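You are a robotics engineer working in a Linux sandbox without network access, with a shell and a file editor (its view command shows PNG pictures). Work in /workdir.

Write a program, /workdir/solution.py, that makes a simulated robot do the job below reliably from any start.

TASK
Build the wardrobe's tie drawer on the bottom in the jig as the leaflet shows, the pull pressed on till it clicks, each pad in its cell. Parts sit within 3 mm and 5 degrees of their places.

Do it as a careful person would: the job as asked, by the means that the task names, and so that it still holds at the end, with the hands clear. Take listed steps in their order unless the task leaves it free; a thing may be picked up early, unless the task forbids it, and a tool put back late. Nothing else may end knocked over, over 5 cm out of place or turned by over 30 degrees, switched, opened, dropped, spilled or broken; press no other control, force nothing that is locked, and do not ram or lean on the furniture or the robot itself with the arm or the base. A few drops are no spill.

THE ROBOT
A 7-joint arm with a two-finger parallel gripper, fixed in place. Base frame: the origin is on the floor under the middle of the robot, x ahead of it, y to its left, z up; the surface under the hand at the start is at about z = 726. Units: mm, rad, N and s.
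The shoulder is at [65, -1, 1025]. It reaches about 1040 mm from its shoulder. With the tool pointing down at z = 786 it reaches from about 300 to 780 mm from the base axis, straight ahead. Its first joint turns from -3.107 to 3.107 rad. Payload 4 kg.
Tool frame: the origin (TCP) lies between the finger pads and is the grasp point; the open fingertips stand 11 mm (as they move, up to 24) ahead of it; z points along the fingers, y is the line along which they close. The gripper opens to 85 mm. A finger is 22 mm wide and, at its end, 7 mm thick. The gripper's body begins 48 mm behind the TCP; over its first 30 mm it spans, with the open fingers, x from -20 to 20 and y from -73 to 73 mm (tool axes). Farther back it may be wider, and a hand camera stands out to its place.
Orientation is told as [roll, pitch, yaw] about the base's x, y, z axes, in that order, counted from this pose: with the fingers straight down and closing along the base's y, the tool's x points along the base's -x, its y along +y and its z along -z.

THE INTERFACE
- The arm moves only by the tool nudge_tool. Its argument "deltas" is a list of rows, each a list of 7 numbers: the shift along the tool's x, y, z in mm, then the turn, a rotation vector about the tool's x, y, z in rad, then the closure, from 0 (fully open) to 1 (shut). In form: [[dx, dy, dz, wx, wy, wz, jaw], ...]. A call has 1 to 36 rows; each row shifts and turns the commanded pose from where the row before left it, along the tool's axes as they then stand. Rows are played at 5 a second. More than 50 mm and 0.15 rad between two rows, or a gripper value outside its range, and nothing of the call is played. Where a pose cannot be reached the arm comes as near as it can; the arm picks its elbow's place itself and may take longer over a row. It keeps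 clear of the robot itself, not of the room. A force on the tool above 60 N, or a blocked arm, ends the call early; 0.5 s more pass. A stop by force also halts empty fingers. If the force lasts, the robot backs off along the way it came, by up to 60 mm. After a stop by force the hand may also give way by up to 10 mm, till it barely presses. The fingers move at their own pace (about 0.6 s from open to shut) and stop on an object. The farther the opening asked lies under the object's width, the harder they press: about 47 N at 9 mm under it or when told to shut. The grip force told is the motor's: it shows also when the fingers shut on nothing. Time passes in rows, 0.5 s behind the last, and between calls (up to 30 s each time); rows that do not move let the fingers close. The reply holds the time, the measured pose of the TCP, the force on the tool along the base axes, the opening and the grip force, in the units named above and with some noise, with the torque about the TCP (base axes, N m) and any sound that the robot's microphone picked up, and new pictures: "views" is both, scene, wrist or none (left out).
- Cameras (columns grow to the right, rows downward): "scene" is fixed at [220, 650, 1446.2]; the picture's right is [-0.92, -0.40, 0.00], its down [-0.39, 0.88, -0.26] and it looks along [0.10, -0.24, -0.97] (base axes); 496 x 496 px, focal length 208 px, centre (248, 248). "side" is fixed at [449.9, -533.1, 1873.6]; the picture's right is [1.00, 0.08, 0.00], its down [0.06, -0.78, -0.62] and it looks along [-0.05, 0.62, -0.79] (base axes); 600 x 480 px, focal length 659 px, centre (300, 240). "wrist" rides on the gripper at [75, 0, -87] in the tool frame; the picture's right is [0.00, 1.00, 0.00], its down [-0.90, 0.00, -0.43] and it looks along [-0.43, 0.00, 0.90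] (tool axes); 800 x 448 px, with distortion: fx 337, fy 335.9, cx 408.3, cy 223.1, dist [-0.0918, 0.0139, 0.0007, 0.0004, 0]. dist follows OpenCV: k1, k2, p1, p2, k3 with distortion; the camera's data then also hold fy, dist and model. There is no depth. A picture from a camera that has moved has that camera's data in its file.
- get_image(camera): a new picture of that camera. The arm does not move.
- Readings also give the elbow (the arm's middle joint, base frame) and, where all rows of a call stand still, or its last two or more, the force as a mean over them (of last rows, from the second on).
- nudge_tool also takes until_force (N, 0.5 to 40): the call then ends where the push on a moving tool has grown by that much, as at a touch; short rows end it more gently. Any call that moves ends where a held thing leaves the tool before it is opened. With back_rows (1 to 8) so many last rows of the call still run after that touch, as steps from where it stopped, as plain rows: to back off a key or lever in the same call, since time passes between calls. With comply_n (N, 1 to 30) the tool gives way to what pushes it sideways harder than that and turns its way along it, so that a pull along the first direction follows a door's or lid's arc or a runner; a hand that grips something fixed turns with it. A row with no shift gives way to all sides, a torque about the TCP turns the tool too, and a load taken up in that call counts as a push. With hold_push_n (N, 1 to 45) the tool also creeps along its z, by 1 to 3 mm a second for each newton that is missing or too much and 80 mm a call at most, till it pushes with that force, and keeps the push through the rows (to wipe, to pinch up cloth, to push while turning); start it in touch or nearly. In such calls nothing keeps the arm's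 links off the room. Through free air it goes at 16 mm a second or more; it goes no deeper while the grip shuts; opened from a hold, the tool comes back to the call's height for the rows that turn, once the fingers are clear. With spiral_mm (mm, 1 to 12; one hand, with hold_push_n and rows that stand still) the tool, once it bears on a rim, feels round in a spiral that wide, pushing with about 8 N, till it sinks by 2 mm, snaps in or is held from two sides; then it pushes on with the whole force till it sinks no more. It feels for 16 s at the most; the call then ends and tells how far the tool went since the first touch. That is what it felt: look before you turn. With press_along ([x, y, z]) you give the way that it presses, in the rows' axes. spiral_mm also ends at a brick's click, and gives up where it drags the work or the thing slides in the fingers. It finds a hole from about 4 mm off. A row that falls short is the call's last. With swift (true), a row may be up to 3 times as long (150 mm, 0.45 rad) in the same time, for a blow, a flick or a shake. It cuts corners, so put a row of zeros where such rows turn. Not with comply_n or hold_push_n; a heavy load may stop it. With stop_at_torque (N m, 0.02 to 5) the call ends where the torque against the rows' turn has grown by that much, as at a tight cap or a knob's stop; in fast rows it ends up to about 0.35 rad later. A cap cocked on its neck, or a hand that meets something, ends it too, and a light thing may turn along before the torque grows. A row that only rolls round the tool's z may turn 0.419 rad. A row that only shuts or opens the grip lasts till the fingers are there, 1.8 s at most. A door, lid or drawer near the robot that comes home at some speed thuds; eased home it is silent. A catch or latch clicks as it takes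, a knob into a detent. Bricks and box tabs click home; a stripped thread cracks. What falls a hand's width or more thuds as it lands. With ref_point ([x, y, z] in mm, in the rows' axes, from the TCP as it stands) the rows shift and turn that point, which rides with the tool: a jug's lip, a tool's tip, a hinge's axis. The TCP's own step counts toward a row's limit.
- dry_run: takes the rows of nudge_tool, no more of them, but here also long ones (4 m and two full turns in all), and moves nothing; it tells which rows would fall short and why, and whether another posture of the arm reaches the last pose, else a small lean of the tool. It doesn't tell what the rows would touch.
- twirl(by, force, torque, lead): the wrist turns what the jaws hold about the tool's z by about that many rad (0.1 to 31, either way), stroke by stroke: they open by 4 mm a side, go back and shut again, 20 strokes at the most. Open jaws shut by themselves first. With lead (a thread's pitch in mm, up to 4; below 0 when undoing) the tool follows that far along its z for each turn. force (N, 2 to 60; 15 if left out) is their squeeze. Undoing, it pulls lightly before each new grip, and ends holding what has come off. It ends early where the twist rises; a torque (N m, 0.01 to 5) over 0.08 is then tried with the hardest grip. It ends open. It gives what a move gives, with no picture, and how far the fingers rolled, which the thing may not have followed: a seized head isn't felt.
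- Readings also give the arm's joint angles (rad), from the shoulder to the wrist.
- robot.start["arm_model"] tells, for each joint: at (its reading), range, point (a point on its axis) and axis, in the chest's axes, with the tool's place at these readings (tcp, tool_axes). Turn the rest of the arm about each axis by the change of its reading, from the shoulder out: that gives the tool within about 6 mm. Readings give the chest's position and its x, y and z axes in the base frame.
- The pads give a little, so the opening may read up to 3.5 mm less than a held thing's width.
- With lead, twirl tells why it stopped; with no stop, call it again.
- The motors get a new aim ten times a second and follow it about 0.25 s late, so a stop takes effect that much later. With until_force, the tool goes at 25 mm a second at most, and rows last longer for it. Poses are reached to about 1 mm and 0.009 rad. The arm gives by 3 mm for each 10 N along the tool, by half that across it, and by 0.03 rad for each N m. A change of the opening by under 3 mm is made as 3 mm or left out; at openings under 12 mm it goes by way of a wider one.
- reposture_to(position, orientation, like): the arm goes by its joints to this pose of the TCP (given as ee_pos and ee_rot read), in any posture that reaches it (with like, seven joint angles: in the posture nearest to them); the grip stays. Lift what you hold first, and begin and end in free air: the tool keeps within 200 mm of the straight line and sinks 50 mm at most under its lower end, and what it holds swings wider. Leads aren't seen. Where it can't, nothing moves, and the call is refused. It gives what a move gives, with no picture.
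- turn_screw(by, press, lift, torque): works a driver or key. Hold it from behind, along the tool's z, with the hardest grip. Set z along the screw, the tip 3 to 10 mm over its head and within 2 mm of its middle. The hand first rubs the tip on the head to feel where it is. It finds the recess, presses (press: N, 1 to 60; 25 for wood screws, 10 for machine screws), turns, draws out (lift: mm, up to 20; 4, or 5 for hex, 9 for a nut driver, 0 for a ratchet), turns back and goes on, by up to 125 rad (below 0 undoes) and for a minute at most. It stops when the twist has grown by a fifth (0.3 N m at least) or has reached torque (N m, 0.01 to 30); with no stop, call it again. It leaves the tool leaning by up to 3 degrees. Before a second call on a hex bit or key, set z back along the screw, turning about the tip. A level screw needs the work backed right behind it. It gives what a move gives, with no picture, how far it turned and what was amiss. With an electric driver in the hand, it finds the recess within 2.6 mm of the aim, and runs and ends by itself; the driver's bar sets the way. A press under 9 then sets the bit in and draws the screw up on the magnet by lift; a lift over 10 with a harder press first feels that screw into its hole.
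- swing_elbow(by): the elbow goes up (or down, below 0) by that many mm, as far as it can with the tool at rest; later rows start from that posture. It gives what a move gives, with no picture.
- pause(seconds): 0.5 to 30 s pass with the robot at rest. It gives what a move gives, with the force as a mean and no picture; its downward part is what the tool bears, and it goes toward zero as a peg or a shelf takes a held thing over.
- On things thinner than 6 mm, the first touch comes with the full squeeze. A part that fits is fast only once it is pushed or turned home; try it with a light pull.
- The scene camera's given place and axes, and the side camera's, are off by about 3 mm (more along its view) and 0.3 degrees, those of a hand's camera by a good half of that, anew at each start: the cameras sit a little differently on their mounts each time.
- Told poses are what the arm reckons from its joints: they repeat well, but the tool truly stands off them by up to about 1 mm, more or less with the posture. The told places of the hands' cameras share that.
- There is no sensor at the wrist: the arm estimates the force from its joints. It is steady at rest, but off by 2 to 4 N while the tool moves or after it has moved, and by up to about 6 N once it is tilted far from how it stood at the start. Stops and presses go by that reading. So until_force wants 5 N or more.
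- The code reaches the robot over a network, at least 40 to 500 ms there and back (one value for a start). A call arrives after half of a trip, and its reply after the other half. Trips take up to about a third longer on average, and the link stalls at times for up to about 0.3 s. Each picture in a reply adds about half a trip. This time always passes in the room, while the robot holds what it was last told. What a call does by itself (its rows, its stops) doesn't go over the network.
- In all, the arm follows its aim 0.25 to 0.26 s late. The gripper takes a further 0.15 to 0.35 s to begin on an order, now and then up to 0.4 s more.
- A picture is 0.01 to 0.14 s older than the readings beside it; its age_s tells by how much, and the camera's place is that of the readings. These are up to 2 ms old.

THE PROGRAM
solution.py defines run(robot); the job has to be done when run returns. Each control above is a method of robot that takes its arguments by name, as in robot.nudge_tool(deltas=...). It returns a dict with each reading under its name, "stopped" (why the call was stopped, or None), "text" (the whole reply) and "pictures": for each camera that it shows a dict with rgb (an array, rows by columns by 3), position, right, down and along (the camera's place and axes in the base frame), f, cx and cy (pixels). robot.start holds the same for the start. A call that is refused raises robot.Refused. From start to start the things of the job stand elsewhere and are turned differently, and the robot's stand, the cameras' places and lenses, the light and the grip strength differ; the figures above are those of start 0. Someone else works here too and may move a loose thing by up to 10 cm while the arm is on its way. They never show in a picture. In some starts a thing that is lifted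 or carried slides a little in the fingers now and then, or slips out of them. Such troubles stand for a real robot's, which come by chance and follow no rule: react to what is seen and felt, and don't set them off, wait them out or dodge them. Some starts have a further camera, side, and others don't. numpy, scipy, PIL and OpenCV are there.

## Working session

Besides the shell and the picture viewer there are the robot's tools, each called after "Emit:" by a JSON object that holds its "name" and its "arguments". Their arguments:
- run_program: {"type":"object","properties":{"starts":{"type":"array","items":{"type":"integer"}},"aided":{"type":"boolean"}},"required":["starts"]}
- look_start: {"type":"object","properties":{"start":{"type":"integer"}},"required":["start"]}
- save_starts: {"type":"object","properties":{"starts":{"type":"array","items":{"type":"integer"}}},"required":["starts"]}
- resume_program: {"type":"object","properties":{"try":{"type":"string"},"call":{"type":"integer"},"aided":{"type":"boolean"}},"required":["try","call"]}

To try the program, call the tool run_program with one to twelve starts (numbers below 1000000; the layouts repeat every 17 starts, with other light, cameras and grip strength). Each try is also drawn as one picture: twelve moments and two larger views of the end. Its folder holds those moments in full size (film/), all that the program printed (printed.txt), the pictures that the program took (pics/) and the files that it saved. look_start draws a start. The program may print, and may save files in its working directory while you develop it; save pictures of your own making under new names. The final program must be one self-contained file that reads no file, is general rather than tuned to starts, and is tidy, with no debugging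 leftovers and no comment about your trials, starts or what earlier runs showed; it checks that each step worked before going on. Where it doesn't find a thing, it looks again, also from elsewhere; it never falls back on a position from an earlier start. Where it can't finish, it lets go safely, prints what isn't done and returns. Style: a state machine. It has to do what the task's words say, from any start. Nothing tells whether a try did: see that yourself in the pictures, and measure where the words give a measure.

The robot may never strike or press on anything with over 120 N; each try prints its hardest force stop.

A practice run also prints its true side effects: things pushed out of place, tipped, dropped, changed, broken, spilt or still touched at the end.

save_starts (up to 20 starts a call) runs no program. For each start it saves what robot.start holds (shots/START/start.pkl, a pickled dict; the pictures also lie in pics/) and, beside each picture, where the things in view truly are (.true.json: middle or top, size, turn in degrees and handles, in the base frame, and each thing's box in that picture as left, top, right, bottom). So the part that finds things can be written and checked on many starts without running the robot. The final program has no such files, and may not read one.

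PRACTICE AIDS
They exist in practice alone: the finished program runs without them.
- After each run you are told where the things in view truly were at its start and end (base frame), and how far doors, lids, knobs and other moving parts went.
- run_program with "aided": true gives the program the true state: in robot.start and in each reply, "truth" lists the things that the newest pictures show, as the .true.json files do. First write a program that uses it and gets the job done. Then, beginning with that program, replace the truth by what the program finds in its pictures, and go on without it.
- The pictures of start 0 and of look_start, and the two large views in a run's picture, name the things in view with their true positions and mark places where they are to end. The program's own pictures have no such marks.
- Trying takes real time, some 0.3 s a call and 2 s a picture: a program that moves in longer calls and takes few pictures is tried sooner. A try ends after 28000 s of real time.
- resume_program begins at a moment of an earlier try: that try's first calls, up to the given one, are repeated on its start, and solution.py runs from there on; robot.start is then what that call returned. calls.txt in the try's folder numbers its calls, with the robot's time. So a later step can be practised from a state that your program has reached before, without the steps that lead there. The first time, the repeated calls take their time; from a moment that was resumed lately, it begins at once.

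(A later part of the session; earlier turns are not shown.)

```bash
cd /workdir && for s in 21 23 24 29; do echo == $s; grep -n -B4 "left the tool" runs/012_start$s/notes.txt | grep -v TROUBLE | cut -c1-150; done; echo; awk '/## press_pull/{f=1} f{print} /## check_grip pull/{if(f)exit}' runs/012_start22/notes.txt | cut -c1-220; grep -h -i -E "sound|thud|click|heard" runs/012_start*/notes.txt runs/012_start*/calls.txt | cut -c1-50,100-260 | head
```

```text
== 21
224-  view 34
225-gripped (0.00 0.02 -0.08 | -0.00 0.00 0.14) [1.   0.83]
226-follow (0.10 0.00 -0.23 | 0.00 -0.13 0.00) 1.83
227-held (-0.15 0.02 -0.41 | 0.00 -0.00 0.14)
228:  t=155.5 [-304.9    1.    69. ] yaw -90.2 [0.  0.2] off [-0.1  0.6  0.9] F [-2. -1. -3.] M [ 0.17 -0.41  0.03] op 0.0 37.4  stopped in row 3: the
--
872-  t=562.7 [  -4.8 -105.5   81.6] yaw 0.2 [ 0.9 -0.2] off [-0.   0.4  7.7] F [-2. -4. 17.] M [ 0.45 -0.41 -0.04] op 33.9 50.1  
873-  t=563.5 [  -4.2 -106.3   81.7] yaw 0.1 [ 0.2 -0.2] off [ 0.5 -0.5  0.1] F [-3. -0. -0.] M [ 0.1  -0.62 -0.01] op 33.9 50.0  
874-  t=565.4 [  -4.3 -105.7   79.7] yaw 0.2 [ 1.2 -0.4] off [ 0.5  0.2 12. ] F [ 1. -7. 27.] M [ 0.48 -0.48  0.11] op 34.5 50.7  
875-  t=566.4 [  -4.7 -106.1   79.9] yaw 0.2 [ 0.2 -0.3] off [ 0.1 -0.2  0.2] F [-2. -1. -1.] M [ 0.26 -0.4   0.08] op 34.5 50.5  
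876:  t=568.6 [  -4.5 -103.4   59.7] yaw 0.3 [ 0.3 -0.3] off [ 0.3  2.4 -0.2] F [-2. -1.  0.] M [ 0.44 -0.45  0.3 ] op 22.9 50.8  stopped in row 7: th
== 23
36-held (0.39 0.58 -1.17 | 0.00 0.06 -0.30)
37-  t=37.2 [-204.2   18.3   70. ] yaw -90.2 [-0.1 -0.1] off [0.5 0.6 1.8] F [ 2. -1. -1.] M [ 0.04  0.11 -0.15] op 12.0 46.3  
38-## check_grip left side
39-mates [[0.0, 0.0, 0.0], [0.0, 0.0, 0.0]]
40:  t=38.3 [-204.8   18.   134.9] yaw -90.2 [-0.  -0.1] off [-114.8   25.     2.3] F [ 1.  1. -2.] M [-0.17  0.28  0.02] op 0.0 36.6  stopped in row 
== 24
170-  view 27
171-gripped (0.07 -0.06 -0.07 | 0.00 0.00 0.00) [0.89 0.73]
172-follow (0.09 -0.01 -0.16 | 0.00 -0.07 0.01) 1.71
173-held (0.16 -0.06 0.18 | 0.00 -0.17 0.00)
174:  t=116.8 [-354.9    0.5   80.2] yaw -90.0 [ 0.2 -0.1] off [ 0.2  0.2 -0.1] F [ 1. -2. -2.] M [ 0.09  0.18 -0.02] op 0.0 32.4  stopped in row 3: t
--
578-  view 75
579-gripped (0.25 -0.04 -0.00 | 0.00 0.00 0.02) [1.   0.99]
580-follow (0.10 0.01 0.35 | 0.00 0.78 -0.01) 1.99
581-held (-0.45 -0.03 2.01 | -0.00 0.17 0.02)
582:  t=392.9 [255.8  18.2  54.5] yaw -90.0 [0.2 0.1] off [ 0.4  0.6 -1.7] F [ 1. -1. -1.] M [-0.04  0.25 -0.01] op 0.0 33.3  stopped in row 3: the he
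== 29
625-held (-0.18 0.10 0.08 | 0.00 -0.12 0.15)
626-  t=391.9 [253.3  12.9  56.6] yaw -90.1 [-0.1  0. ] off [-1.6  0.3  0.1] F [ 0. -0. -4.] M [ 0.2   0.1  -0.14] op 6.1 36.5  
627-## check_grip left short divider
628-mates [[1.03, -1.82, -0.01], [-0.41, -2.46, 0.01]]
629:  t=393.9 [ 91.4   0.2 113.1] yaw -90.1 [-0.  -0.4] off [135.3  12.2   0.6] F [ 0. -1. -1.] M [ 0.24  0.27 -0.04] op 0.0 29.9  stopped in row 8: t

## press_pull pull
PECK 0 [ 0.   -0.83  0.  ]
  t=455.7 [   4.2 -106.    88.5] yaw -179.0 [  0.  -10.1] off [ 1.7 -0.   0.3] F [-1. -3.  0.] M [ 0.29 -0.18  0.13] op 34.0 41.0  
  t=457.1 [   2.3 -105.5   88.7] yaw -179.0 [  0. -10.] off [0.6 0.5 0.5] F [ 0. -0. -1.] M [ 0.1   0.04 -0.04] op 34.0 40.6  
  t=458.5 [   2.4 -105.8   88.4] yaw -178.9 [  0.1 -10. ] off [0.7 0.3 0.2] F [-1. -1. -1.] M [ 0.2  -0.13 -0.02] op 34.0 40.8  
lined (-0.08 -0.27 2.17 | -0.11 -0.12 0.47)
  t=459.3 [   2.5 -106.    88.5] yaw -178.9 [  0. -10.] off [0.8 0.1 0.3] F [-1. -1. -1.] M [ 0.18 -0.13 -0.03] op 34.0 41.3  
  view 95
  t=460.7 [   2.3 -105.2   85.4] yaw -179.0 [-0.  -9.8] off [ 0.6  0.9 10.2] F [-1.  1. -0.] M [-0.1  -0.19 -0.07] op 34.0 40.8 {'until_force': 8} stopped in row 4: the force on the tool changed by as much as was asked; 
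  t=462.1 [   2.3 -105.7   78.2] yaw -179.0 [ 0.1 -9.8] off [0.6 0.4 0.8] F [-1. -1.  1.] M [ 0.19 -0.1   0.07] op 34.0 40.9  
  t=462.9 [   2.3 -105.6   78.2] yaw -179.0 [ 0.1 -9.8] off [ 0.6  0.5 -0. ] F [-1. -1.  2.] M [ 0.2  -0.11  0.07] op 34.0 40.3  
  t=464.7 [   2.3 -105.2   75.8] yaw -179.0 [ 0.4 -9.7] off [ 0.6  0.9 11.6] F [-1. -6. 33.] M [ 0.17 -0.24  0.14] op 34.0 40.7  
  t=465.7 [   3.3 -106.    76.4] yaw -179.0 [ 0.1 -9.7] off [1.6 0.1 0.6] F [-1. -0. -0.] M [ 0.03 -0.18  0.03] op 34.0 41.1  
  t=467.7 [   2.5 -105.2   67.2] yaw -179.4 [  0.3 -10.1] off [ 0.8  0.9 10.8] F [ 1. -5. 31.] M [ 0.26 -0.37 -0.  ] op 34.0 40.4  
  t=468.7 [   2.8 -105.5   68.1] yaw -178.9 [-0.  -9.9] off [1.1 0.6 0.9] F [-2. -1. -0.] M [ 0.19 -0.21  0.09] op 34.0 40.7  
  t=469.5 [   2.7 -105.4   68.2] yaw -178.9 [-0.  -9.9] off [1.  0.7 1. ] F [-2. -1. -0.] M [ 0.19 -0.2   0.07] op 34.0 40.6  
  view 96
follow (0.26 0.04 8.23 | 0.00 0.20 0.46) 1.77
SEATED (0.43 0.20 1.20 | -0.23 0.20 0.90) False
  t=471.5 [   3.2 -105.9   95.7] yaw -178.8 [ 0.  -9.8] off [0.7 0.1 0.5] F [-1.  0. -2.] M [ 0.01 -0.24 -0.3 ] op 34.0 41.2  
## check_grip pull
  t=328.5 [195.  -14.9  53.1] yaw -89.8 [-7.2 -0.25 -0.17] op 6.0 47.0   heard:thud heard: thud
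  t=564.7 [  -1.7 -107.    77.3] yaw 0.8 [ 5.2 10.-0.28 -0.14] op 34.4 41.2   heard:snap
  t=744.0 [221.5  -8.7  42.5] yaw -88.7 [-5.1  0.10.27  0.33] op 6.0 42.6   heard:thud heard: thud
TROUBLE it does not click
  t=577.5 [  -1.4 -105.3   75.2] yaw 0.4 [-0.2 10.-0.34 -0.01] op 34.0 40.8   heard:snap
  t=605.8 [   4.8 -104.3   70.5] yaw 179.0 [ 0.2 -0.25  0.4   0.3 ] op 34.0 40.9   heard:snap
  t=793.6 [   5.  -104.9   73.6] yaw -179.9 [-0.1 09  0.03 -0.02] op 33.9 38.5   heard:snap
  t=579.9 [   2.9 -104.6   74.8] yaw -179.9 [  0.22  0.16 -0.01] op 34.1 46.5   heard:snap
  t=600.7 [-178.2   38.   101.2] yaw -153.7 [ -6.3.06 0.18 0.51] op 17.6 47.2   heard:pop stops so far:3
```

```bash
cd /workdir && awk '/## check_grip near long/{f=1} f{print} /TROUBLE/{if(f)exit}' runs/012_start17/notes.txt | cut -c1-175; grep -h "HOME" runs/012_start17/notes.txt | tail -4; for s in 19 24 31 26; do echo == $s; grep -h channel runs/012_start$s/notes.txt; awk '/## press_pull/{f=1} f{print} /SEATED/{if(f)exit}' runs/012_start$s/notes.txt | sed -n '/lined/,$p' | grep -v view | sed 's/{.until.*//' | cut -c1-150; done
```

```text
## check_grip near long divider
mates [[0.55, 0.27, -0.03], [0.11, 0.28, -0.05]]
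  t=245.5 [ 24.3 -22.1 113.1] yaw -0.1 [ 0.1 -0.1] off [-0.7  1.2  0.1] F [ 0. -0. -1.] M [-0.02 -0.01 -0.18] op 6.0 46.5  
  view 47
follow (-0.98 -0.05 -1.13 | 0.00 0.48 0.06) 1.94
checked (-0.00 -0.00 0.00 | 0.00 -0.00 0.00) [1.   0.94] (-2.15 0.04 -1.66 | 0.00 0.71 0.01)
  t=246.7 [ -2.  -30.7 114.4] yaw 0.2 [-0.   0.5] off [0.5 0.6 0.2] F [-0. -0. -0.] M [ 0.01 -0.03 -0.06] op 6.0 46.8  
## enter near long divider
PECK 0 [1.43 0.   0.  ]
  t=247.8 [ -4.8 -30.7  92.1] yaw 0.2 [-0.   0.6] off [-0.9  0.6 -0.1] F [ 0. -1.  1.] M [ 0.02 -0.12 -0.11] op 6.0 46.8  
  t=249.3 [ -3.4 -31.1  92.7] yaw 0.2 [-0.   0.6] off [0.1 0.4 0.5] F [ 1. -1. -0.] M [ 0.01  0.01 -0.17] op 6.0 46.9  
  t=250.8 [ -4.3 -30.7  92.6] yaw 0.1 [-0.   0.5] off [-0.7  0.8  0.4] F [-0. -0.  0.] M [ 0.06 -0.09 -0.14] op 6.0 46.4  
  t=252.2 [ -4.3 -30.7  92.4] yaw 0.2 [-0.   0.5] off [-0.7  1.   0.2] F [0. 0. 0.] M [ 0.01 -0.04 -0.11] op 6.0 46.6  
  t=253.7 [ -3.3 -31.6  92.3] yaw 0.2 [-0.   0.5] off [0.2 0.2 0.1] F [-0. -1. -1.] M [-0.01 -0.16 -0.07] op 6.0 46.3  
  t=255.4 [ -3.7 -30.9  92. ] yaw -0.1 [0.  0.5] off [-0.1  0.9 -0.2] F [-0. -1. -1.] M [-0.01 -0.06 -0.07] op 6.0 46.8  
  t=256.9 [ -3.9 -30.7  91.9] yaw 0.1 [-0.   0.5] off [-0.2  1.1 -0.3] F [ 1. -0. -0.] M [-0.07  0.03 -0.07] op 6.0 46.7  
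  t=258.5 [ -3.7 -31.1  91.9] yaw 0.1 [-0.   0.5] off [ 0.   0.8 -0.3] F [ 0. -0. -1.] M [ 0.04  0.13 -0.04] op 6.0 46.6  
lined (1.09 -0.15 15.75 | 0.00 0.19 0.13)
  t=259.4 [ -4.6 -31.3  91.6] yaw 0.1 [-0.   0.5] off [-0.9  0.6 -0.6] F [ 0. -1. -1.] M [ 0.08  0.1  -0.02] op 6.0 46.8  
  view 48
follow (0.06 0.00 0.05 | 0.00 -0.03 0.02) 1.89
felt ['(0.15 -0.17 -0.00 | -0.00 -0.00 0.01)[0. 1.]']
  t=261.6 [ -4.4 -31.4  84.9] yaw 0.1 [-0.   0.8] off [-0.8  0.4  0.7] F [0. 0. 3.] M [-0.13  0.24  0.01] op 6.0 46.5  
  view 49
follow (-0.01 -0.00 0.02 | 0.00 -0.04 -0.03) 1.88
PROBE 48 lag 0.7 tilt 0.29 False
## seat near long divider
  t=264.1 [ -5.1 -30.7  61.5] yaw 0.1 [0.1 1. ] off [-1.4  1.2 21.3] F [ 0. -2.  2.] M [ 0.36 -0.11 -0.05] op 6.0 46.5 {'until_force': 15} stopped in row 8: the force on the t
  t=265.8 [ -4.9 -30.6  61.4] yaw 0.2 [0.3 1. ] off [-1.2  1.3 11.9] F [ 1. -7. 24.] M [ 0.16 -0.14 -0.09] op 6.0 46.7  
  t=266.9 [ -4.6 -31.6  61.5] yaw 0.2 [0.1 1. ] off [-0.9  0.3  0.1] F [-1. -1.  1.] M [ 0.21 -0.14 -0.09] op 6.0 47.3  
  t=267.8 [ -4.6 -31.4  61.5] yaw 0.1 [0.1 1. ] off [-0.9  0.4  0.1] F [-1. -1.  1.] M [ 0.16 -0.22 -0.06] op 6.0 46.9  
  view 50
follow (8.50 -0.07 6.05 | 0.00 -7.58 -0.01) 1.49
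SEATED (10.63 0.15 27.42 | -0.11 -7.84 0.07)
TROUBLE it does not go home
HOME left side (0.29 -0.22 -0.05 | -0.00 -0.00 0.21) [0.56 0.97]
HOME right side (-0.26 0.72 -0.03 | -0.00 0.00 0.32) [1.   0.89]
HOME front (0.04 0.01 -0.09 | -0.00 -0.00 0.19) [0.87 0.83]
HOME back (1.18 0.35 -0.15 | -0.00 -0.00 0.13) [0.84 1.  ]
== 19
channel -0.058439348
lined (0.16 -0.81 3.05 | 0.14 -0.11 0.05)
  t=559.0 [  -1.1 -107.5   92. ] yaw 0.9 [ 4.9 10. ] off [-0.1 -0.2  1. ] F [0. 1. 1.] M [-0.09 -0.12 -0.16] op 34.4 41.5  
  t=560.7 [  -1.5 -107.4   78.8] yaw 0.9 [ 4.9 10. ] off [-0.5 -0.1  0.8] F [-0. -0.  2.] M [ 0.2  -0.2  -0.08] op 34.4 42.0 
  t=562.1 [  -1.4 -107.    78.5] yaw 0.7 [5.  9.9] off [-0.4  0.4  7.7] F [-0. -3. 17.] M [ 0.06 -0.2  -0.25] op 34.4 40.9  
  t=562.9 [  -1.5 -107.4   79.4] yaw 0.9 [ 4.9 10. ] off [-0.5 -0.1  0.9] F [-1.  0.  1.] M [ 0.06 -0.27 -0.13] op 34.4 41.3  
  t=564.7 [  -1.7 -107.    77.3] yaw 0.8 [ 5.2 10. ] off [-0.7  0.4 11.9] F [-2. -6. 26.] M [-0.05 -0.28 -0.14] op 34.4 41.2   heard:snap
  t=565.8 [  -1.2 -107.1   77.4] yaw 0.9 [ 4.9 10. ] off [-0.2  0.2  0.1] F [-1. -0.  1.] M [ 0.06 -0.11 -0.13] op 34.4 41.4  
  t=567.8 [  -1.  -106.6   71.7] yaw 0.8 [ 5.  10.1] off [-0.   0.7 14.3] F [ 0. -8. 31.] M [-0.21 -0.06 -0.15] op 34.8 41.5  
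  t=568.9 [  -0.7 -106.8   71.7] yaw 0.8 [ 5.  10.1] off [ 0.3  0.5 -0. ] F [-1.  0.  0.] M [ 0.1  -0.07 -0.1 ] op 34.8 41.5  
  t=569.7 [  -0.7 -106.9   71.7] yaw 0.8 [ 5.1 10.1] off [ 0.3  0.4 -0. ] F [-2.  1.  0.] M [ 0.15 -0.09 -0.12] op 34.8 42.1  
follow (0.12 -0.15 5.46 | -0.00 -0.33 0.32) 1.86
SEATED (0.81 -0.13 -0.79 | 0.25 -0.38 0.18) False
== 24
channel 0.12507485
lined (0.01 1.01 1.19 | -0.06 0.00 -1.29)
  t=597.3 [   5.1 -104.1   85.2] yaw 178.6 [-0.1 -0.1] off [-0.6 -0.3 -0.9] F [ 2. -1. -2.] M [-0.08  0.42  0.03] op 34.0 40.9  
  t=599.0 [   5.1 -103.4   82.1] yaw 178.6 [-0.1 -0.1] off [-0.6  0.4  9. ] F [ 2. -1. -1.] M [-0.04  0.35  0.09] op 34.0 41.3 
  t=600.4 [   5.2 -103.6   82. ] yaw 178.6 [0.2 0.1] off [-0.5  0.2  7.9] F [ 1. -5. 16.] M [-0.03  0.33  0.12] op 34.0 40.4  
  t=601.2 [   5.2 -103.8   82. ] yaw 178.6 [-0.1 -0.1] off [-0.5  0.1 -0. ] F [ 1. -1. -0.] M [-0.06  0.35  0.13] op 34.0 40.9  
  t=603.0 [   4.  -104.4   73.2] yaw 179.1 [ 0.2 -0.4] off [-1.7 -0.6  5.2] F [ 2. -4. 11.] M [-0.04  0.3   0.31] op 34.0 41.6  
  t=603.8 [   4.5 -104.5   73.5] yaw 178.9 [-0.  -0.3] off [-1.2 -0.6  0.3] F [ 1. -2. -0.] M [0.01 0.37 0.17] op 34.0 40.2  
  t=605.8 [   4.8 -104.3   70.5] yaw 179.0 [ 0.2 -0. ] off [-0.9 -0.5 17. ] F [  2. -11.  36.] M [-0.25  0.4   0.3 ] op 34.0 40.9   heard:snap
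  t=607.0 [   4.8 -104.5   70.5] yaw 178.9 [ 0.1 -0.1] off [-0.9 -0.6 -0. ] F [ 1. -2. -1.] M [0.02 0.47 0.25] op 34.0 40.9  
  t=607.8 [   4.8 -104.5   70.5] yaw 178.9 [ 0.1 -0.1] off [-0.9 -0.6 -0. ] F [ 1. -2. -1.] M [0.02 0.47 0.26] op 34.0 40.6  
follow (-0.29 0.06 2.00 | 0.00 0.04 0.36) 1.84
SEATED (-0.41 0.67 -0.61 | 0.11 0.04 -0.70) False
== 31
channel 0.027027763
lined (-0.26 0.11 0.63 | 0.17 -0.11 0.13)
  t=576.8 [   2.6 -104.8   86.5] yaw -179.9 [  0.2 -10.2] off [ 0.1  0.7 -1.5] F [-1. -0. -1.] M [-0.19  0.06 -0.02] op 34.1 46.7  
  t=578.5 [   3.  -104.4   75.9] yaw -179.9 [  0.2 -10.2] off [0.5 1.1 0.9] F [-1. -1.  5.] M [-0.23  0.2   0.01] op 34.1 47.0 
  t=579.9 [   2.9 -104.6   74.8] yaw -179.9 [  0.2 -10.1] off [0.5 0.9 6.9] F [-1. -4. 19.] M [-0.42  0.16 -0.01] op 34.1 46.5   heard:snap
  t=580.8 [   2.9 -104.7   74.8] yaw -179.9 [  0.2 -10.2] off [ 0.5  0.7 -0. ] F [ 0. -0.  5.] M [-0.26  0.18 -0.01] op 34.1 46.6  
  t=582.6 [   2.9 -104.6   74.7] yaw -179.9 [  0.3 -10.2] off [ 0.5  0.9 13.9] F [-1. -7. 34.] M [-0.54  0.09  0.02] op 34.1 46.8  
  t=583.6 [   2.9 -104.6   74.7] yaw -179.8 [  0.3 -10.3] off [0.5 0.9 0. ] F [0. 0. 5.] M [-0.3   0.13 -0.02] op 34.1 46.4  
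  t=585.7 [   3.1 -104.4   64.8] yaw -179.8 [  0.3 -10.5] off [ 0.6  1.  10.1] F [-2. -6. 26.] M [-0.39 -0.4   0.25] op 34.1 45.0  
  t=586.7 [   3.1 -104.4   64.8] yaw -179.8 [  0.2 -10.4] off [0.6 1.  0. ] F [-2. -1.  3.] M [-0.2  -0.44  0.24] op 34.1 45.4  
  t=587.5 [   3.1 -104.4   64.8] yaw -179.8 [  0.2 -10.5] off [0.6 1.  0. ] F [-2. -1.  3.] M [-0.22 -0.28  0.19] op 34.1 44.7  
follow (0.03 0.08 10.10 | -0.00 0.49 -0.05) 1.72
SEATED (0.39 0.34 -0.08 | 0.17 0.20 0.02) False
== 26
channel -0.23555373
channel -0.024071278
lined (0.03 1.27 0.41 | 0.29 -0.23 0.04)
  t=675.7 [  -5.4 -103.9   85.1] yaw 0.3 [ 0.3 -0.2] off [-0.5  0.7 -1.7] F [ 0.  1. -0.] M [-0.17  0.06 -0.02] op 33.9 38.2  
  t=677.8 [  -5.5 -103.1   75.3] yaw 0.3 [ 0.3 -0.6] off [-0.6  1.5  1.5] F [0. 1. 4.] M [-0.47 -0.11 -0.04] op 33.9 39.8 
  t=679.4 [  -5.5 -102.9   74.5] yaw 0.2 [ 0.5 -0.7] off [-0.6  1.7  7.2] F [ 1. -2. 20.] M [-0.5  -0.21 -0.13] op 33.9 38.6  
  t=680.5 [  -5.9 -103.3   74. ] yaw 0.3 [0.3 0. ] off [-1.   1.3 -0.5] F [ 1.  2. -0.] M [-0.41  0.26 -0.08] op 33.9 38.8  
  t=682.5 [  -5.7 -103.1   73.2] yaw 0.3 [ 0.7 -0.2] off [-0.8  1.5 13.2] F [ 3. -5. 35.] M [-0.44  0.3  -0.16] op 33.9 38.7  
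  t=683.8 [  -5.4 -103.1   73.2] yaw 0.3 [ 0.3 -0.2] off [-0.5  1.5 -0. ] F [3. 2. 3.] M [-0.29  0.37 -0.11] op 33.9 38.9  
  t=686.0 [  -5.7 -102.8   64.5] yaw 0.2 [ 0.7 -0.2] off [-0.8  1.8 11.3] F [ 2. -3. 30.] M [-0.26 -0.12 -0.03] op 33.6 38.7  
  t=687.3 [  -5.2 -103.8   64.4] yaw 0.2 [ 0.3 -0.1] off [-0.3  0.8 -0.1] F [-0.  1.  3.] M [-0.11 -0.11  0.  ] op 33.6 39.0  
  t=688.4 [  -5.  -103.9   64.4] yaw 0.2 [ 0.3 -0.2] off [-0.1  0.7 -0.1] F [ 0. -0.  5.] M [-0.08  0.15 -0.03] op 33.6 38.5  
follow None 0.0
SEATED (0.39 1.30 -9.39 | 0.29 -0.23 -0.08) False
```

```bash
cd /workdir; ls; wc -l src/*; cat mk.sh; cat src/a_base.py src/b_vision.py
```

```text
an.py
an4.py
an5.py
an6.py
dv.py
ex1.py
ex2.py
ex3.py
ex4.py
ex5.py
ex6.py
ex7.py
geo1.py
geo2.py
lib0.py
m2.py
mk.sh
mock.py
mont.py
pics
runs
shots
show.py
solution.py
src
src_old
start0
t1.py
t2.py
t3.py
t4.py
t5.py
t6.py
t7.py
t8.py
tmp
vis0.py
   87 src/a_base.py
  165 src/b_vision.py
  125 src/c_jig.py
  254 src/c_parts.py
  196 src/d_arm.py
  369 src/e_job.py
   74 src/e_test.py
   40 src/z_dev.py
 1310 total
#!/bin/bash
cd /workdir; (cat src/{a_base,b_vision,c_jig,c_parts,d_arm,e_job}.py; echo; echo "ROUGH_SHARE = ${1:-0}"; cat src/z_dev.py) > solution.py; python -c "import ast;ast.parse(open('solution.py').read())"
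"""Builds the wardrobe's tie drawer in its jig, guided by the wrist camera.

Lengths are in mm. Once the jig is found, all places are told in its frame: the origin is the
middle of the drawer bottom's top face, x runs to the right and y towards the drawer's back.
"""
from dataclasses import dataclass
from itertools import product

import cv2
import numpy as np
from scipy.ndimage import gaussian_filter1d, map_coordinates
from scipy.optimize import least_squares
from scipy.spatial.transform import Rotation

# ---------------------------------------------------------------- geometry

DEG = np.pi / 180
UP = np.array([0.0, 0.0, 1.0])
FINGERS_DOWN = np.diag([-1.0, 1.0, -1.0])
CAMERA_IN_TOOL = np.array([75.0, 0.0, -87.0])


def wrap(angle, period=2 * np.pi):
    return (angle + period / 2) % period - period / 2


def rotation(vector):
    return Rotation.from_rotvec(np.array(vector, float)).as_matrix()


def spin(angle):
    return rotation(UP * angle)


def heading(angle):
    return np.array([np.cos(angle), np.sin(angle), 0.0])


class Frame:
    """A rigid placement: maps points from its own axes to those that it is told in."""

    def __init__(self, p=(0.0, 0.0, 0.0), R=np.eye(3)):
        self.p, self.R = np.array(p, float), np.array(R, float)

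    @classmethod
    def level(cls, x, y, z, yaw):
        return cls((x, y, z), spin(yaw))

    def __call__(self, points):
        return np.asarray(points, float) @ self.R.T + self.p

    def __matmul__(self, other):
        return Frame(self(other.p), self.R @ other.R)

    @property
    def inverse(self):
        return Frame(-self.R.T @ self.p, self.R.T)

    @property
    def yaw(self):
        return np.arctan2(self.R[1, 0], self.R[0, 0])

    def moved(self, step):
        """Shifted by step[:3] and turned by step[3:6], both in its own axes."""
        return self @ Frame(step[:3], rotation(step[3:6]))


def raised(frame, height):
    return Frame(frame.p + UP * height, frame.R)


def at_height(frame, z):
    return raised(frame, z - frame.p[2])


def tool_frame(p, yaw, lean=(0.0, 0.0)):
    """The hand with its fingers down and its camera on the side opposite to heading(yaw)."""
    return Frame(p, rotation([lean[0], lean[1], 0.0]) @ spin(yaw) @ FINGERS_DOWN)


def yaw_and_lean(R):
    axis = np.cross(-UP, R[:, 2])
    lean = axis * np.arctan2(np.linalg.norm(axis), -R[2, 2]) / max(np.linalg.norm(axis), 1e-12)
    upright = rotation(-lean) @ R @ FINGERS_DOWN
    return np.arctan2(upright[1, 0], upright[0, 0]), lean[:2]


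# ---------------------------------------------------------------- pictures

BRIGHT = (0.4, 0.5, 0.1)
COOL = (-0.8, -0.4, 0.5)
RED = (0.6, -0.8, -0.2)
BLUE = (-1.3, -0.2, 1.0)
ANY = (0.0, 0.0, 0.0)


class View:
    """A wrist picture, with the places of the tool and the camera that it was taken from."""

    def __init__(self, picture, tool, eye, opening):
        self.rgb = np.asarray(picture["rgb"], np.uint8)
        self.tool, self.camera, self.opening = tool, tool @ eye, opening
        self.focal = np.array([picture["f"], picture.get("fy", picture["f"])])
        self.centre = np.array([picture["cx"], picture["cy"]]) - 0.5
        self.dist = np.array(picture.get("dist", np.zeros(5)), float)

    def pixels(self, local):
        """Where points given in the camera's axes show."""
        x, y = np.clip(np.moveaxis(local[..., :2] / np.maximum(local[..., 2:], 1e-3), -1, 0), -2, 2)
        k1, k2, p1, p2, k3 = self.dist
        r2 = x * x + y * y
        gain = 1 + r2 * (k1 + r2 * (k2 + r2 * k3))
        bent = np.stack([x * gain + 2 * p1 * x * y + p2 * (r2 + 2 * x * x),
                         y * gain + p1 * (r2 + 2 * y * y) + 2 * p2 * x * y], -1)
        return bent * self.focal + self.centre

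    def shows(self, local):
        """Which points, in the camera's axes, lie in the picture and not behind the fingers."""
        pixels = self.pixels(local)
        inside = np.all((pixels > 4) & (pixels < np.array(self.rgb.shape[1::-1]) - 5), -1)
        x, y = np.moveaxis((pixels - self.centre) / self.focal, -1, 0)
        half, below = self.opening / 2, y - 0.03 - 0.09 * (self.opening / 85) ** 2
        finger = ((below > 0) & (np.abs(local[..., 0]) > half + 1.5) & (np.abs(x) > half / 140)
                  & (np.abs(x) < half / 125 + 0.12 + 1.2 * below + 3 * np.maximum(y - 0.3, 0)))
        return inside & ~finger & (y < 0.59)

    def colours(self, pixels):
        return np.stack([map_coordinates(self.rgb[..., k], [pixels[..., 1], pixels[..., 0]], np.float32,
                                         order=1, mode="nearest") for k in range(3)], -1)

    def colours_at(self, points):
        return self.colours(self.pixels(self.camera.inverse(points)))

    def plan(self, frame, half, step):
        """The picture laid on a square of frame's xy plane (rows along y), and where that is seen."""
        local = self.camera.inverse(grid(frame, half, step))
        image = cv2.remap(self.rgb, self.pixels(local).astype(np.float32), None, cv2.INTER_LINEAR,
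                          borderMode=cv2.BORDER_REPLICATE)
        return image.astype(np.float32), self.shows(local)


def grid(frame, half, step):
    ticks = np.arange(-round(half / step), round(half / step) + 1) * step
    return frame(np.stack(np.meshgrid(ticks, ticks, [0.0]), -1)[:, :, 0])


def warmth(image):
    return (image[..., 0] - image[..., 2]) / (image.sum(-1) + 30)


def edges(pairs, tint, pitch):
    """Rows of (point, outward normal, tint) along edges that run anticlockwise round a face.

    The tint is the mix of colours that falls off outwards; ANY takes any change of colour.
    """
    rows = [np.zeros((0, 9))]
    for start, end in np.array(pairs, float):
        length = np.linalg.norm(end - start)
        count = max(2, round(length / pitch))
        points = start + (end - start) * (np.arange(count)[:, None] + 0.5) / count
        rows.append(np.hstack([points, np.tile([*np.cross(end - start, UP) / length, *tint], (count, 1))]))
    return np.vstack(rows)


def rectangle(half_x, half_y, corner):
    x, y = half_x - corner, half_y - corner
    return [((-x, -half_y, 0), (x, -half_y, 0)), ((half_x, -y, 0), (half_x, y, 0)),
            ((x, half_y, 0), (-x, half_y, 0)), ((-half_x, y, 0), (-half_x, -y, 0))]


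def trace(view, local, outline, reach):
    """Looks across each visible outline point for its edge, `local` being the thing's frame
    in the camera's axes. Returns those points, the pixels found and the directions looked in."""
    outline = outline[view.shows(local(outline[:, :3]))]
    points, normals, tints = np.split(outline, 3, axis=1)
    pixels = view.pixels(local(points))
    along = view.pixels(local(points + 0.1 * np.cross(normals, UP))) - pixels
    across = along[:, ::-1] * [1, -1] / (np.linalg.norm(along, axis=1, keepdims=True) + 1e-12)
    across *= np.sign(np.sum((view.pixels(local(points + 0.1 * normals)) - pixels) * across, 1))[:, None]
    steps = np.arange(-reach - 2, reach + 2.01, 0.25)
    profile = view.colours(pixels[:, None] + steps[:, None] * across[:, None])
    change = -4 * gaussian_filter1d(profile, 2.5, axis=1, order=1, mode="nearest")
    fall = np.where(tints.any(1)[:, None], np.einsum("nsc,nc->ns", change, tints),
                    np.linalg.norm(change, axis=2) / 1.7)
    best = np.clip(np.argmax(np.minimum(fall, 15 + fall / 10) * (1 - 0.4 * (steps / (reach + 2)) ** 2), 1),
                   2, len(steps) - 3)
    rows = np.arange(len(best))
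    for _ in range(4):
        best = np.clip(best + np.sign(fall[rows, best + 1] - fall[rows, best - 1]).astype(int), 2, len(steps) - 3)
    before, peak, after = (fall[rows, best + k] for k in (-2, 0, 2))
    offset = steps[best] + 0.25 * np.clip((before - after) / (before - 2 * peak + after - 1e-9), -3, 3)
    offset[(peak < 2.5) | (np.abs(offset) > reach)] = 1e3
    return outline, pixels + offset[:, None] * across, across


def fit_outline(views, outline, placement, spread, reaches):
    """Finds the parameters, each about 0 +- spread, that lay an outline on its pictures.

    Also returns the share of the visible points that then lie on an edge, for the outline's
    ends (normals along x) and for its flanks.
    """
    spread = np.append(spread, 0.3)
    x = np.zeros(len(spread))

    def misses(x):
        return np.concatenate([np.sum((view.pixels(placement(view, x)(seen[:, :3])) - pixels) * across, 1)
                               for view, (seen, pixels, across) in zip(views, found)]) + x[-1]

    for reach in reaches:
        found = [trace(view, placement(view, x), outline, reach) for view in views]
        soft = max(0.35, reach / 4)
        for _ in range(4):
            miss = misses(x)
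            slope = np.stack([(misses(x + step) - miss) * 1e3 for step in np.diag(spread) / 1e3], 1)
            weight = (np.abs(miss) < 100) / (soft ** 2 + miss ** 2)
            x -= spread * np.linalg.solve(slope.T * weight @ slope + np.eye(len(x)),
                                          slope.T * weight @ miss + x / spread)
    hit = np.abs(misses(x)) < 0.8
    end = np.concatenate([np.abs(seen[:, 3]) > 0.7 for seen, _, _ in found])
    return x[:-1], np.array([hit[group].sum() / max(group.sum(), 4) for group in (end, ~end)])


def fit_frame(views, outline, frame, spread, reaches):
    """Refines the placement of a thing; spread is in mm and degrees about its own axes."""
    step, shares = fit_outline(views, outline, lambda view, x: view.camera.inverse @ frame.moved(x),
                               np.maximum(spread, 1e-4) * np.repeat([1, DEG], 3), reaches)
    return frame.moved(step), shares


def correlate(image, seen, template):
    """Normalised correlation over the seen pixels, weighted by the share of the template seen."""
    used = np.isfinite(template).astype(np.float32)
    pattern = np.nan_to_num(template).astype(np.float32)
    seen = seen.astype(np.float32)
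    image = image.astype(np.float32) * seen

    def total(a, b):
        return cv2.filter2D(a, -1, b, borderType=cv2.BORDER_CONSTANT)

    count = np.maximum(total(seen, used), 1)
    mean_image, mean_pattern = total(image, used) / count, total(seen, pattern) / count
    common = total(image, pattern) / count - mean_image * mean_pattern
    own = np.maximum(total(image * image, used) / count - mean_image ** 2, 1e-4)
    other = np.maximum(total(seen, pattern ** 2) / count - mean_pattern ** 2, 1e-3)
    return common / np.sqrt(own * other) * np.sqrt(count / used.sum())


def patch(half, step, yaw):
    """How far each cell of a square patch of a plan lies from a thing's middle, along and across it."""
    return np.moveaxis(np.abs(grid(Frame(R=spin(-yaw)), half, step)[..., :2]), -1, 0)
```

```bash
cd /workdir; cat src/c_jig.py
```

```text
# ---------------------------------------------------------------- the jig and the bench

BOTTOM_HEIGHT = 741.0
BENCH = -21.0
FELT = (113.5, 89.5)
BOTTOM = (138.0, 102.0)
FELT_OUTLINE = edges(rectangle(*FELT, corner=4), COOL, 6)


def find_jig(view):
    """The drawer bottom is a felt rectangle in a wooden border; its front faces the robot."""
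    step, half = 6.0, 600
    centre = Frame([*view.camera.p[:2], BOTTOM_HEIGHT])
    image, seen = view.plan(centre, half, step)
    best, jig = 0.0, None
    for yaw in np.arange(0, 180, 3) * DEG:
        x, y = patch(180, step, yaw)
        template = np.where((x < BOTTOM[0]) & (y < BOTTOM[1]), 1.0, np.nan)
        template[(x < FELT[0]) & (y < FELT[1])] = 0
        score = correlate(warmth(image), seen, template)
        row, column = np.unravel_index(np.argmax(score), score.shape)
        if score[row, column] > best:
            best = score[row, column]
            jig = centre @ Frame.level(column * step - half, row * step - half, 0, yaw)
    if best < 0.7:
        return None
    if jig.inverse([0, 0, 0])[1] > 0:
        jig = jig.moved([0, 0, 0, 0, 0, np.pi])
    jig, shares = fit_frame([view], FELT_OUTLINE, jig, [5, 5, 5, 0, 0, 3], (8, 4, 2))
    return jig if shares.min() > 0.6 else None


def calibrate(views, eye):
    """Finds the jig's place and the camera's seat on the hand together, from the felt's edges."""
    def placement(view, x):
        return (view.tool @ eye.moved(x[:6])).inverse.moved(x[6:12])

    spread = [2, 2, 3, 0.003, 0.003, 0.003, 4, 4, 4, 0.0005, 0.0005, 0.02]
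    x, shares = fit_outline(views, FELT_OUTLINE, placement, spread, (12, 6, 3, 2))
    return Frame.level(*x[6:9], x[11]), eye.moved(x[:6]), shares.min()


def fingertip(gap):
    """How far the fingertips stand ahead of the TCP."""
    return np.interp(gap, (12, 34, 48, 60, 85), (24.5, 23.3, 21.5, 19, 11))


def hand_points(gap):
    """Points on the outside of the fingers, the hand and its camera, in the tool's axes."""
    half, tip = gap / 2, fingertip(gap)
    rings = [(11, half, tip), (11, half + 4, tip), (11, half + 8, tip), (11, half + 12, tip - 20),
             (11, half + 14, tip - 37), (20, min(half + 31, 73), tip - 51), (20, 73, -60), (45, 45, -130)]
    points = [(x * width, side * y, z) for width, y, z in rings for x in (-1, -0.5, 0, 0.5, 1) for side in (-1, 1)]
    return np.array(points + [(x, y, z) for x, z in ((56, -94), (95, -77), (105, -99)) for y in (-22, 0, 22)])


@dataclass
class Block:
    """Something that fills the room under a rectangle."""
    top: Frame
    half: tuple

    def covers(self, points, margin):
        return np.all(np.abs(self.top.inverse(points)[..., :2]) < np.add(self.half, margin), -1)


JIG = Block(Frame((0, 0, 0)), (153, 117))
RACKS = [Block(Frame((-278, 0, 6)), (102, 78)), Block(Frame((255, 0, 6)), (80, 78))]
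RACK_FLOOR = -6.0
BENCH_EDGE = -200.0


def ground(points):
    """The height on which a loose part would stand there; nan in the jig and off the bench."""
    height = np.where(RACKS[0].covers(points, 0) | RACKS[1].covers(points, 0), RACK_FLOOR, BENCH)
    return np.where(JIG.covers(points, 0) | (points[..., 1] < BENCH_EDGE), np.nan, height)


def leaflet_height(y):
    """Leaflets lean back on their stands along the far side of the bench."""
    return BENCH + np.clip((y - 218) * 2.0, 0, 270)


class Room:
    """Tells how high things stand: the known blocks, and what a picture shows around a thing."""
    STEP, HALF = 3.0, 210.0

    def __init__(self, blocks, view=None, thing=None):
        self.blocks, self.clutter = [JIG, *RACKS, *blocks], None
        if view is None:
            return
        self.centre = np.array([*thing.top.p[:2], BENCH])
        image, seen = view.plan(Frame(self.centre), self.HALF, self.STEP)
        points = grid(Frame(self.centre), self.HALF, self.STEP)
        image = cv2.blur(image, (2, 2))
        tone, light = warmth(image), image.sum(-1)
        bench = seen & (np.abs(tone - np.percentile(tone[seen], 25)) < 0.032)
        level = light / np.median(light[bench])
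        bench &= (level > 0.45) & (level < 1.35) & (np.abs(2 * image[..., 1] / (image[..., ::2].sum(-1) + 1) - 1) < 0.12)
        own = thing.covers(points, 8)
        free = cv2.morphologyEx((bench | own).astype(np.uint8), cv2.MORPH_CLOSE, np.ones((2, 2)))
        patches = cv2.connectedComponents(free)[1]
        free = patches == patches[len(patches) // 2, len(patches) // 2]
        known = np.any([block.covers(points, 10) for block in self.blocks], 0)
        leaflets = leaflet_height(points[..., 1])
        shaded = np.maximum.accumulate(~free & (leaflets > BENCH + 25), 0) & ~own
        height = np.maximum(np.where(shaded, leaflets, BENCH), np.where(seen & ~free & ~known, BENCH + 35, BENCH))
        self.clutter = cv2.dilate(height.astype(np.float32), np.ones((3, 3)))

    def heights(self, points, margin):
        height = leaflet_height(points[:, 1])
        if self.clutter is not None:
            cells = np.round((points[:, :2] - self.centre[:2] + self.HALF) / self.STEP).astype(int)
            inside = np.all((cells >= 0) & (cells < len(self.clutter)), 1)
            height[inside] = self.clutter[cells[inside, 1], cells[inside, 0]]
        for block in self.blocks:
            height = np.where(block.covers(points, margin), np.maximum(height, block.top.p[2]), height)
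        return height

    def overlap(self, tool, gap, margin):
        """How far each point of the hand lies under the top of what stands there."""
        points = tool(hand_points(gap))
        return self.heights(points, margin) - points[:, 2]
```

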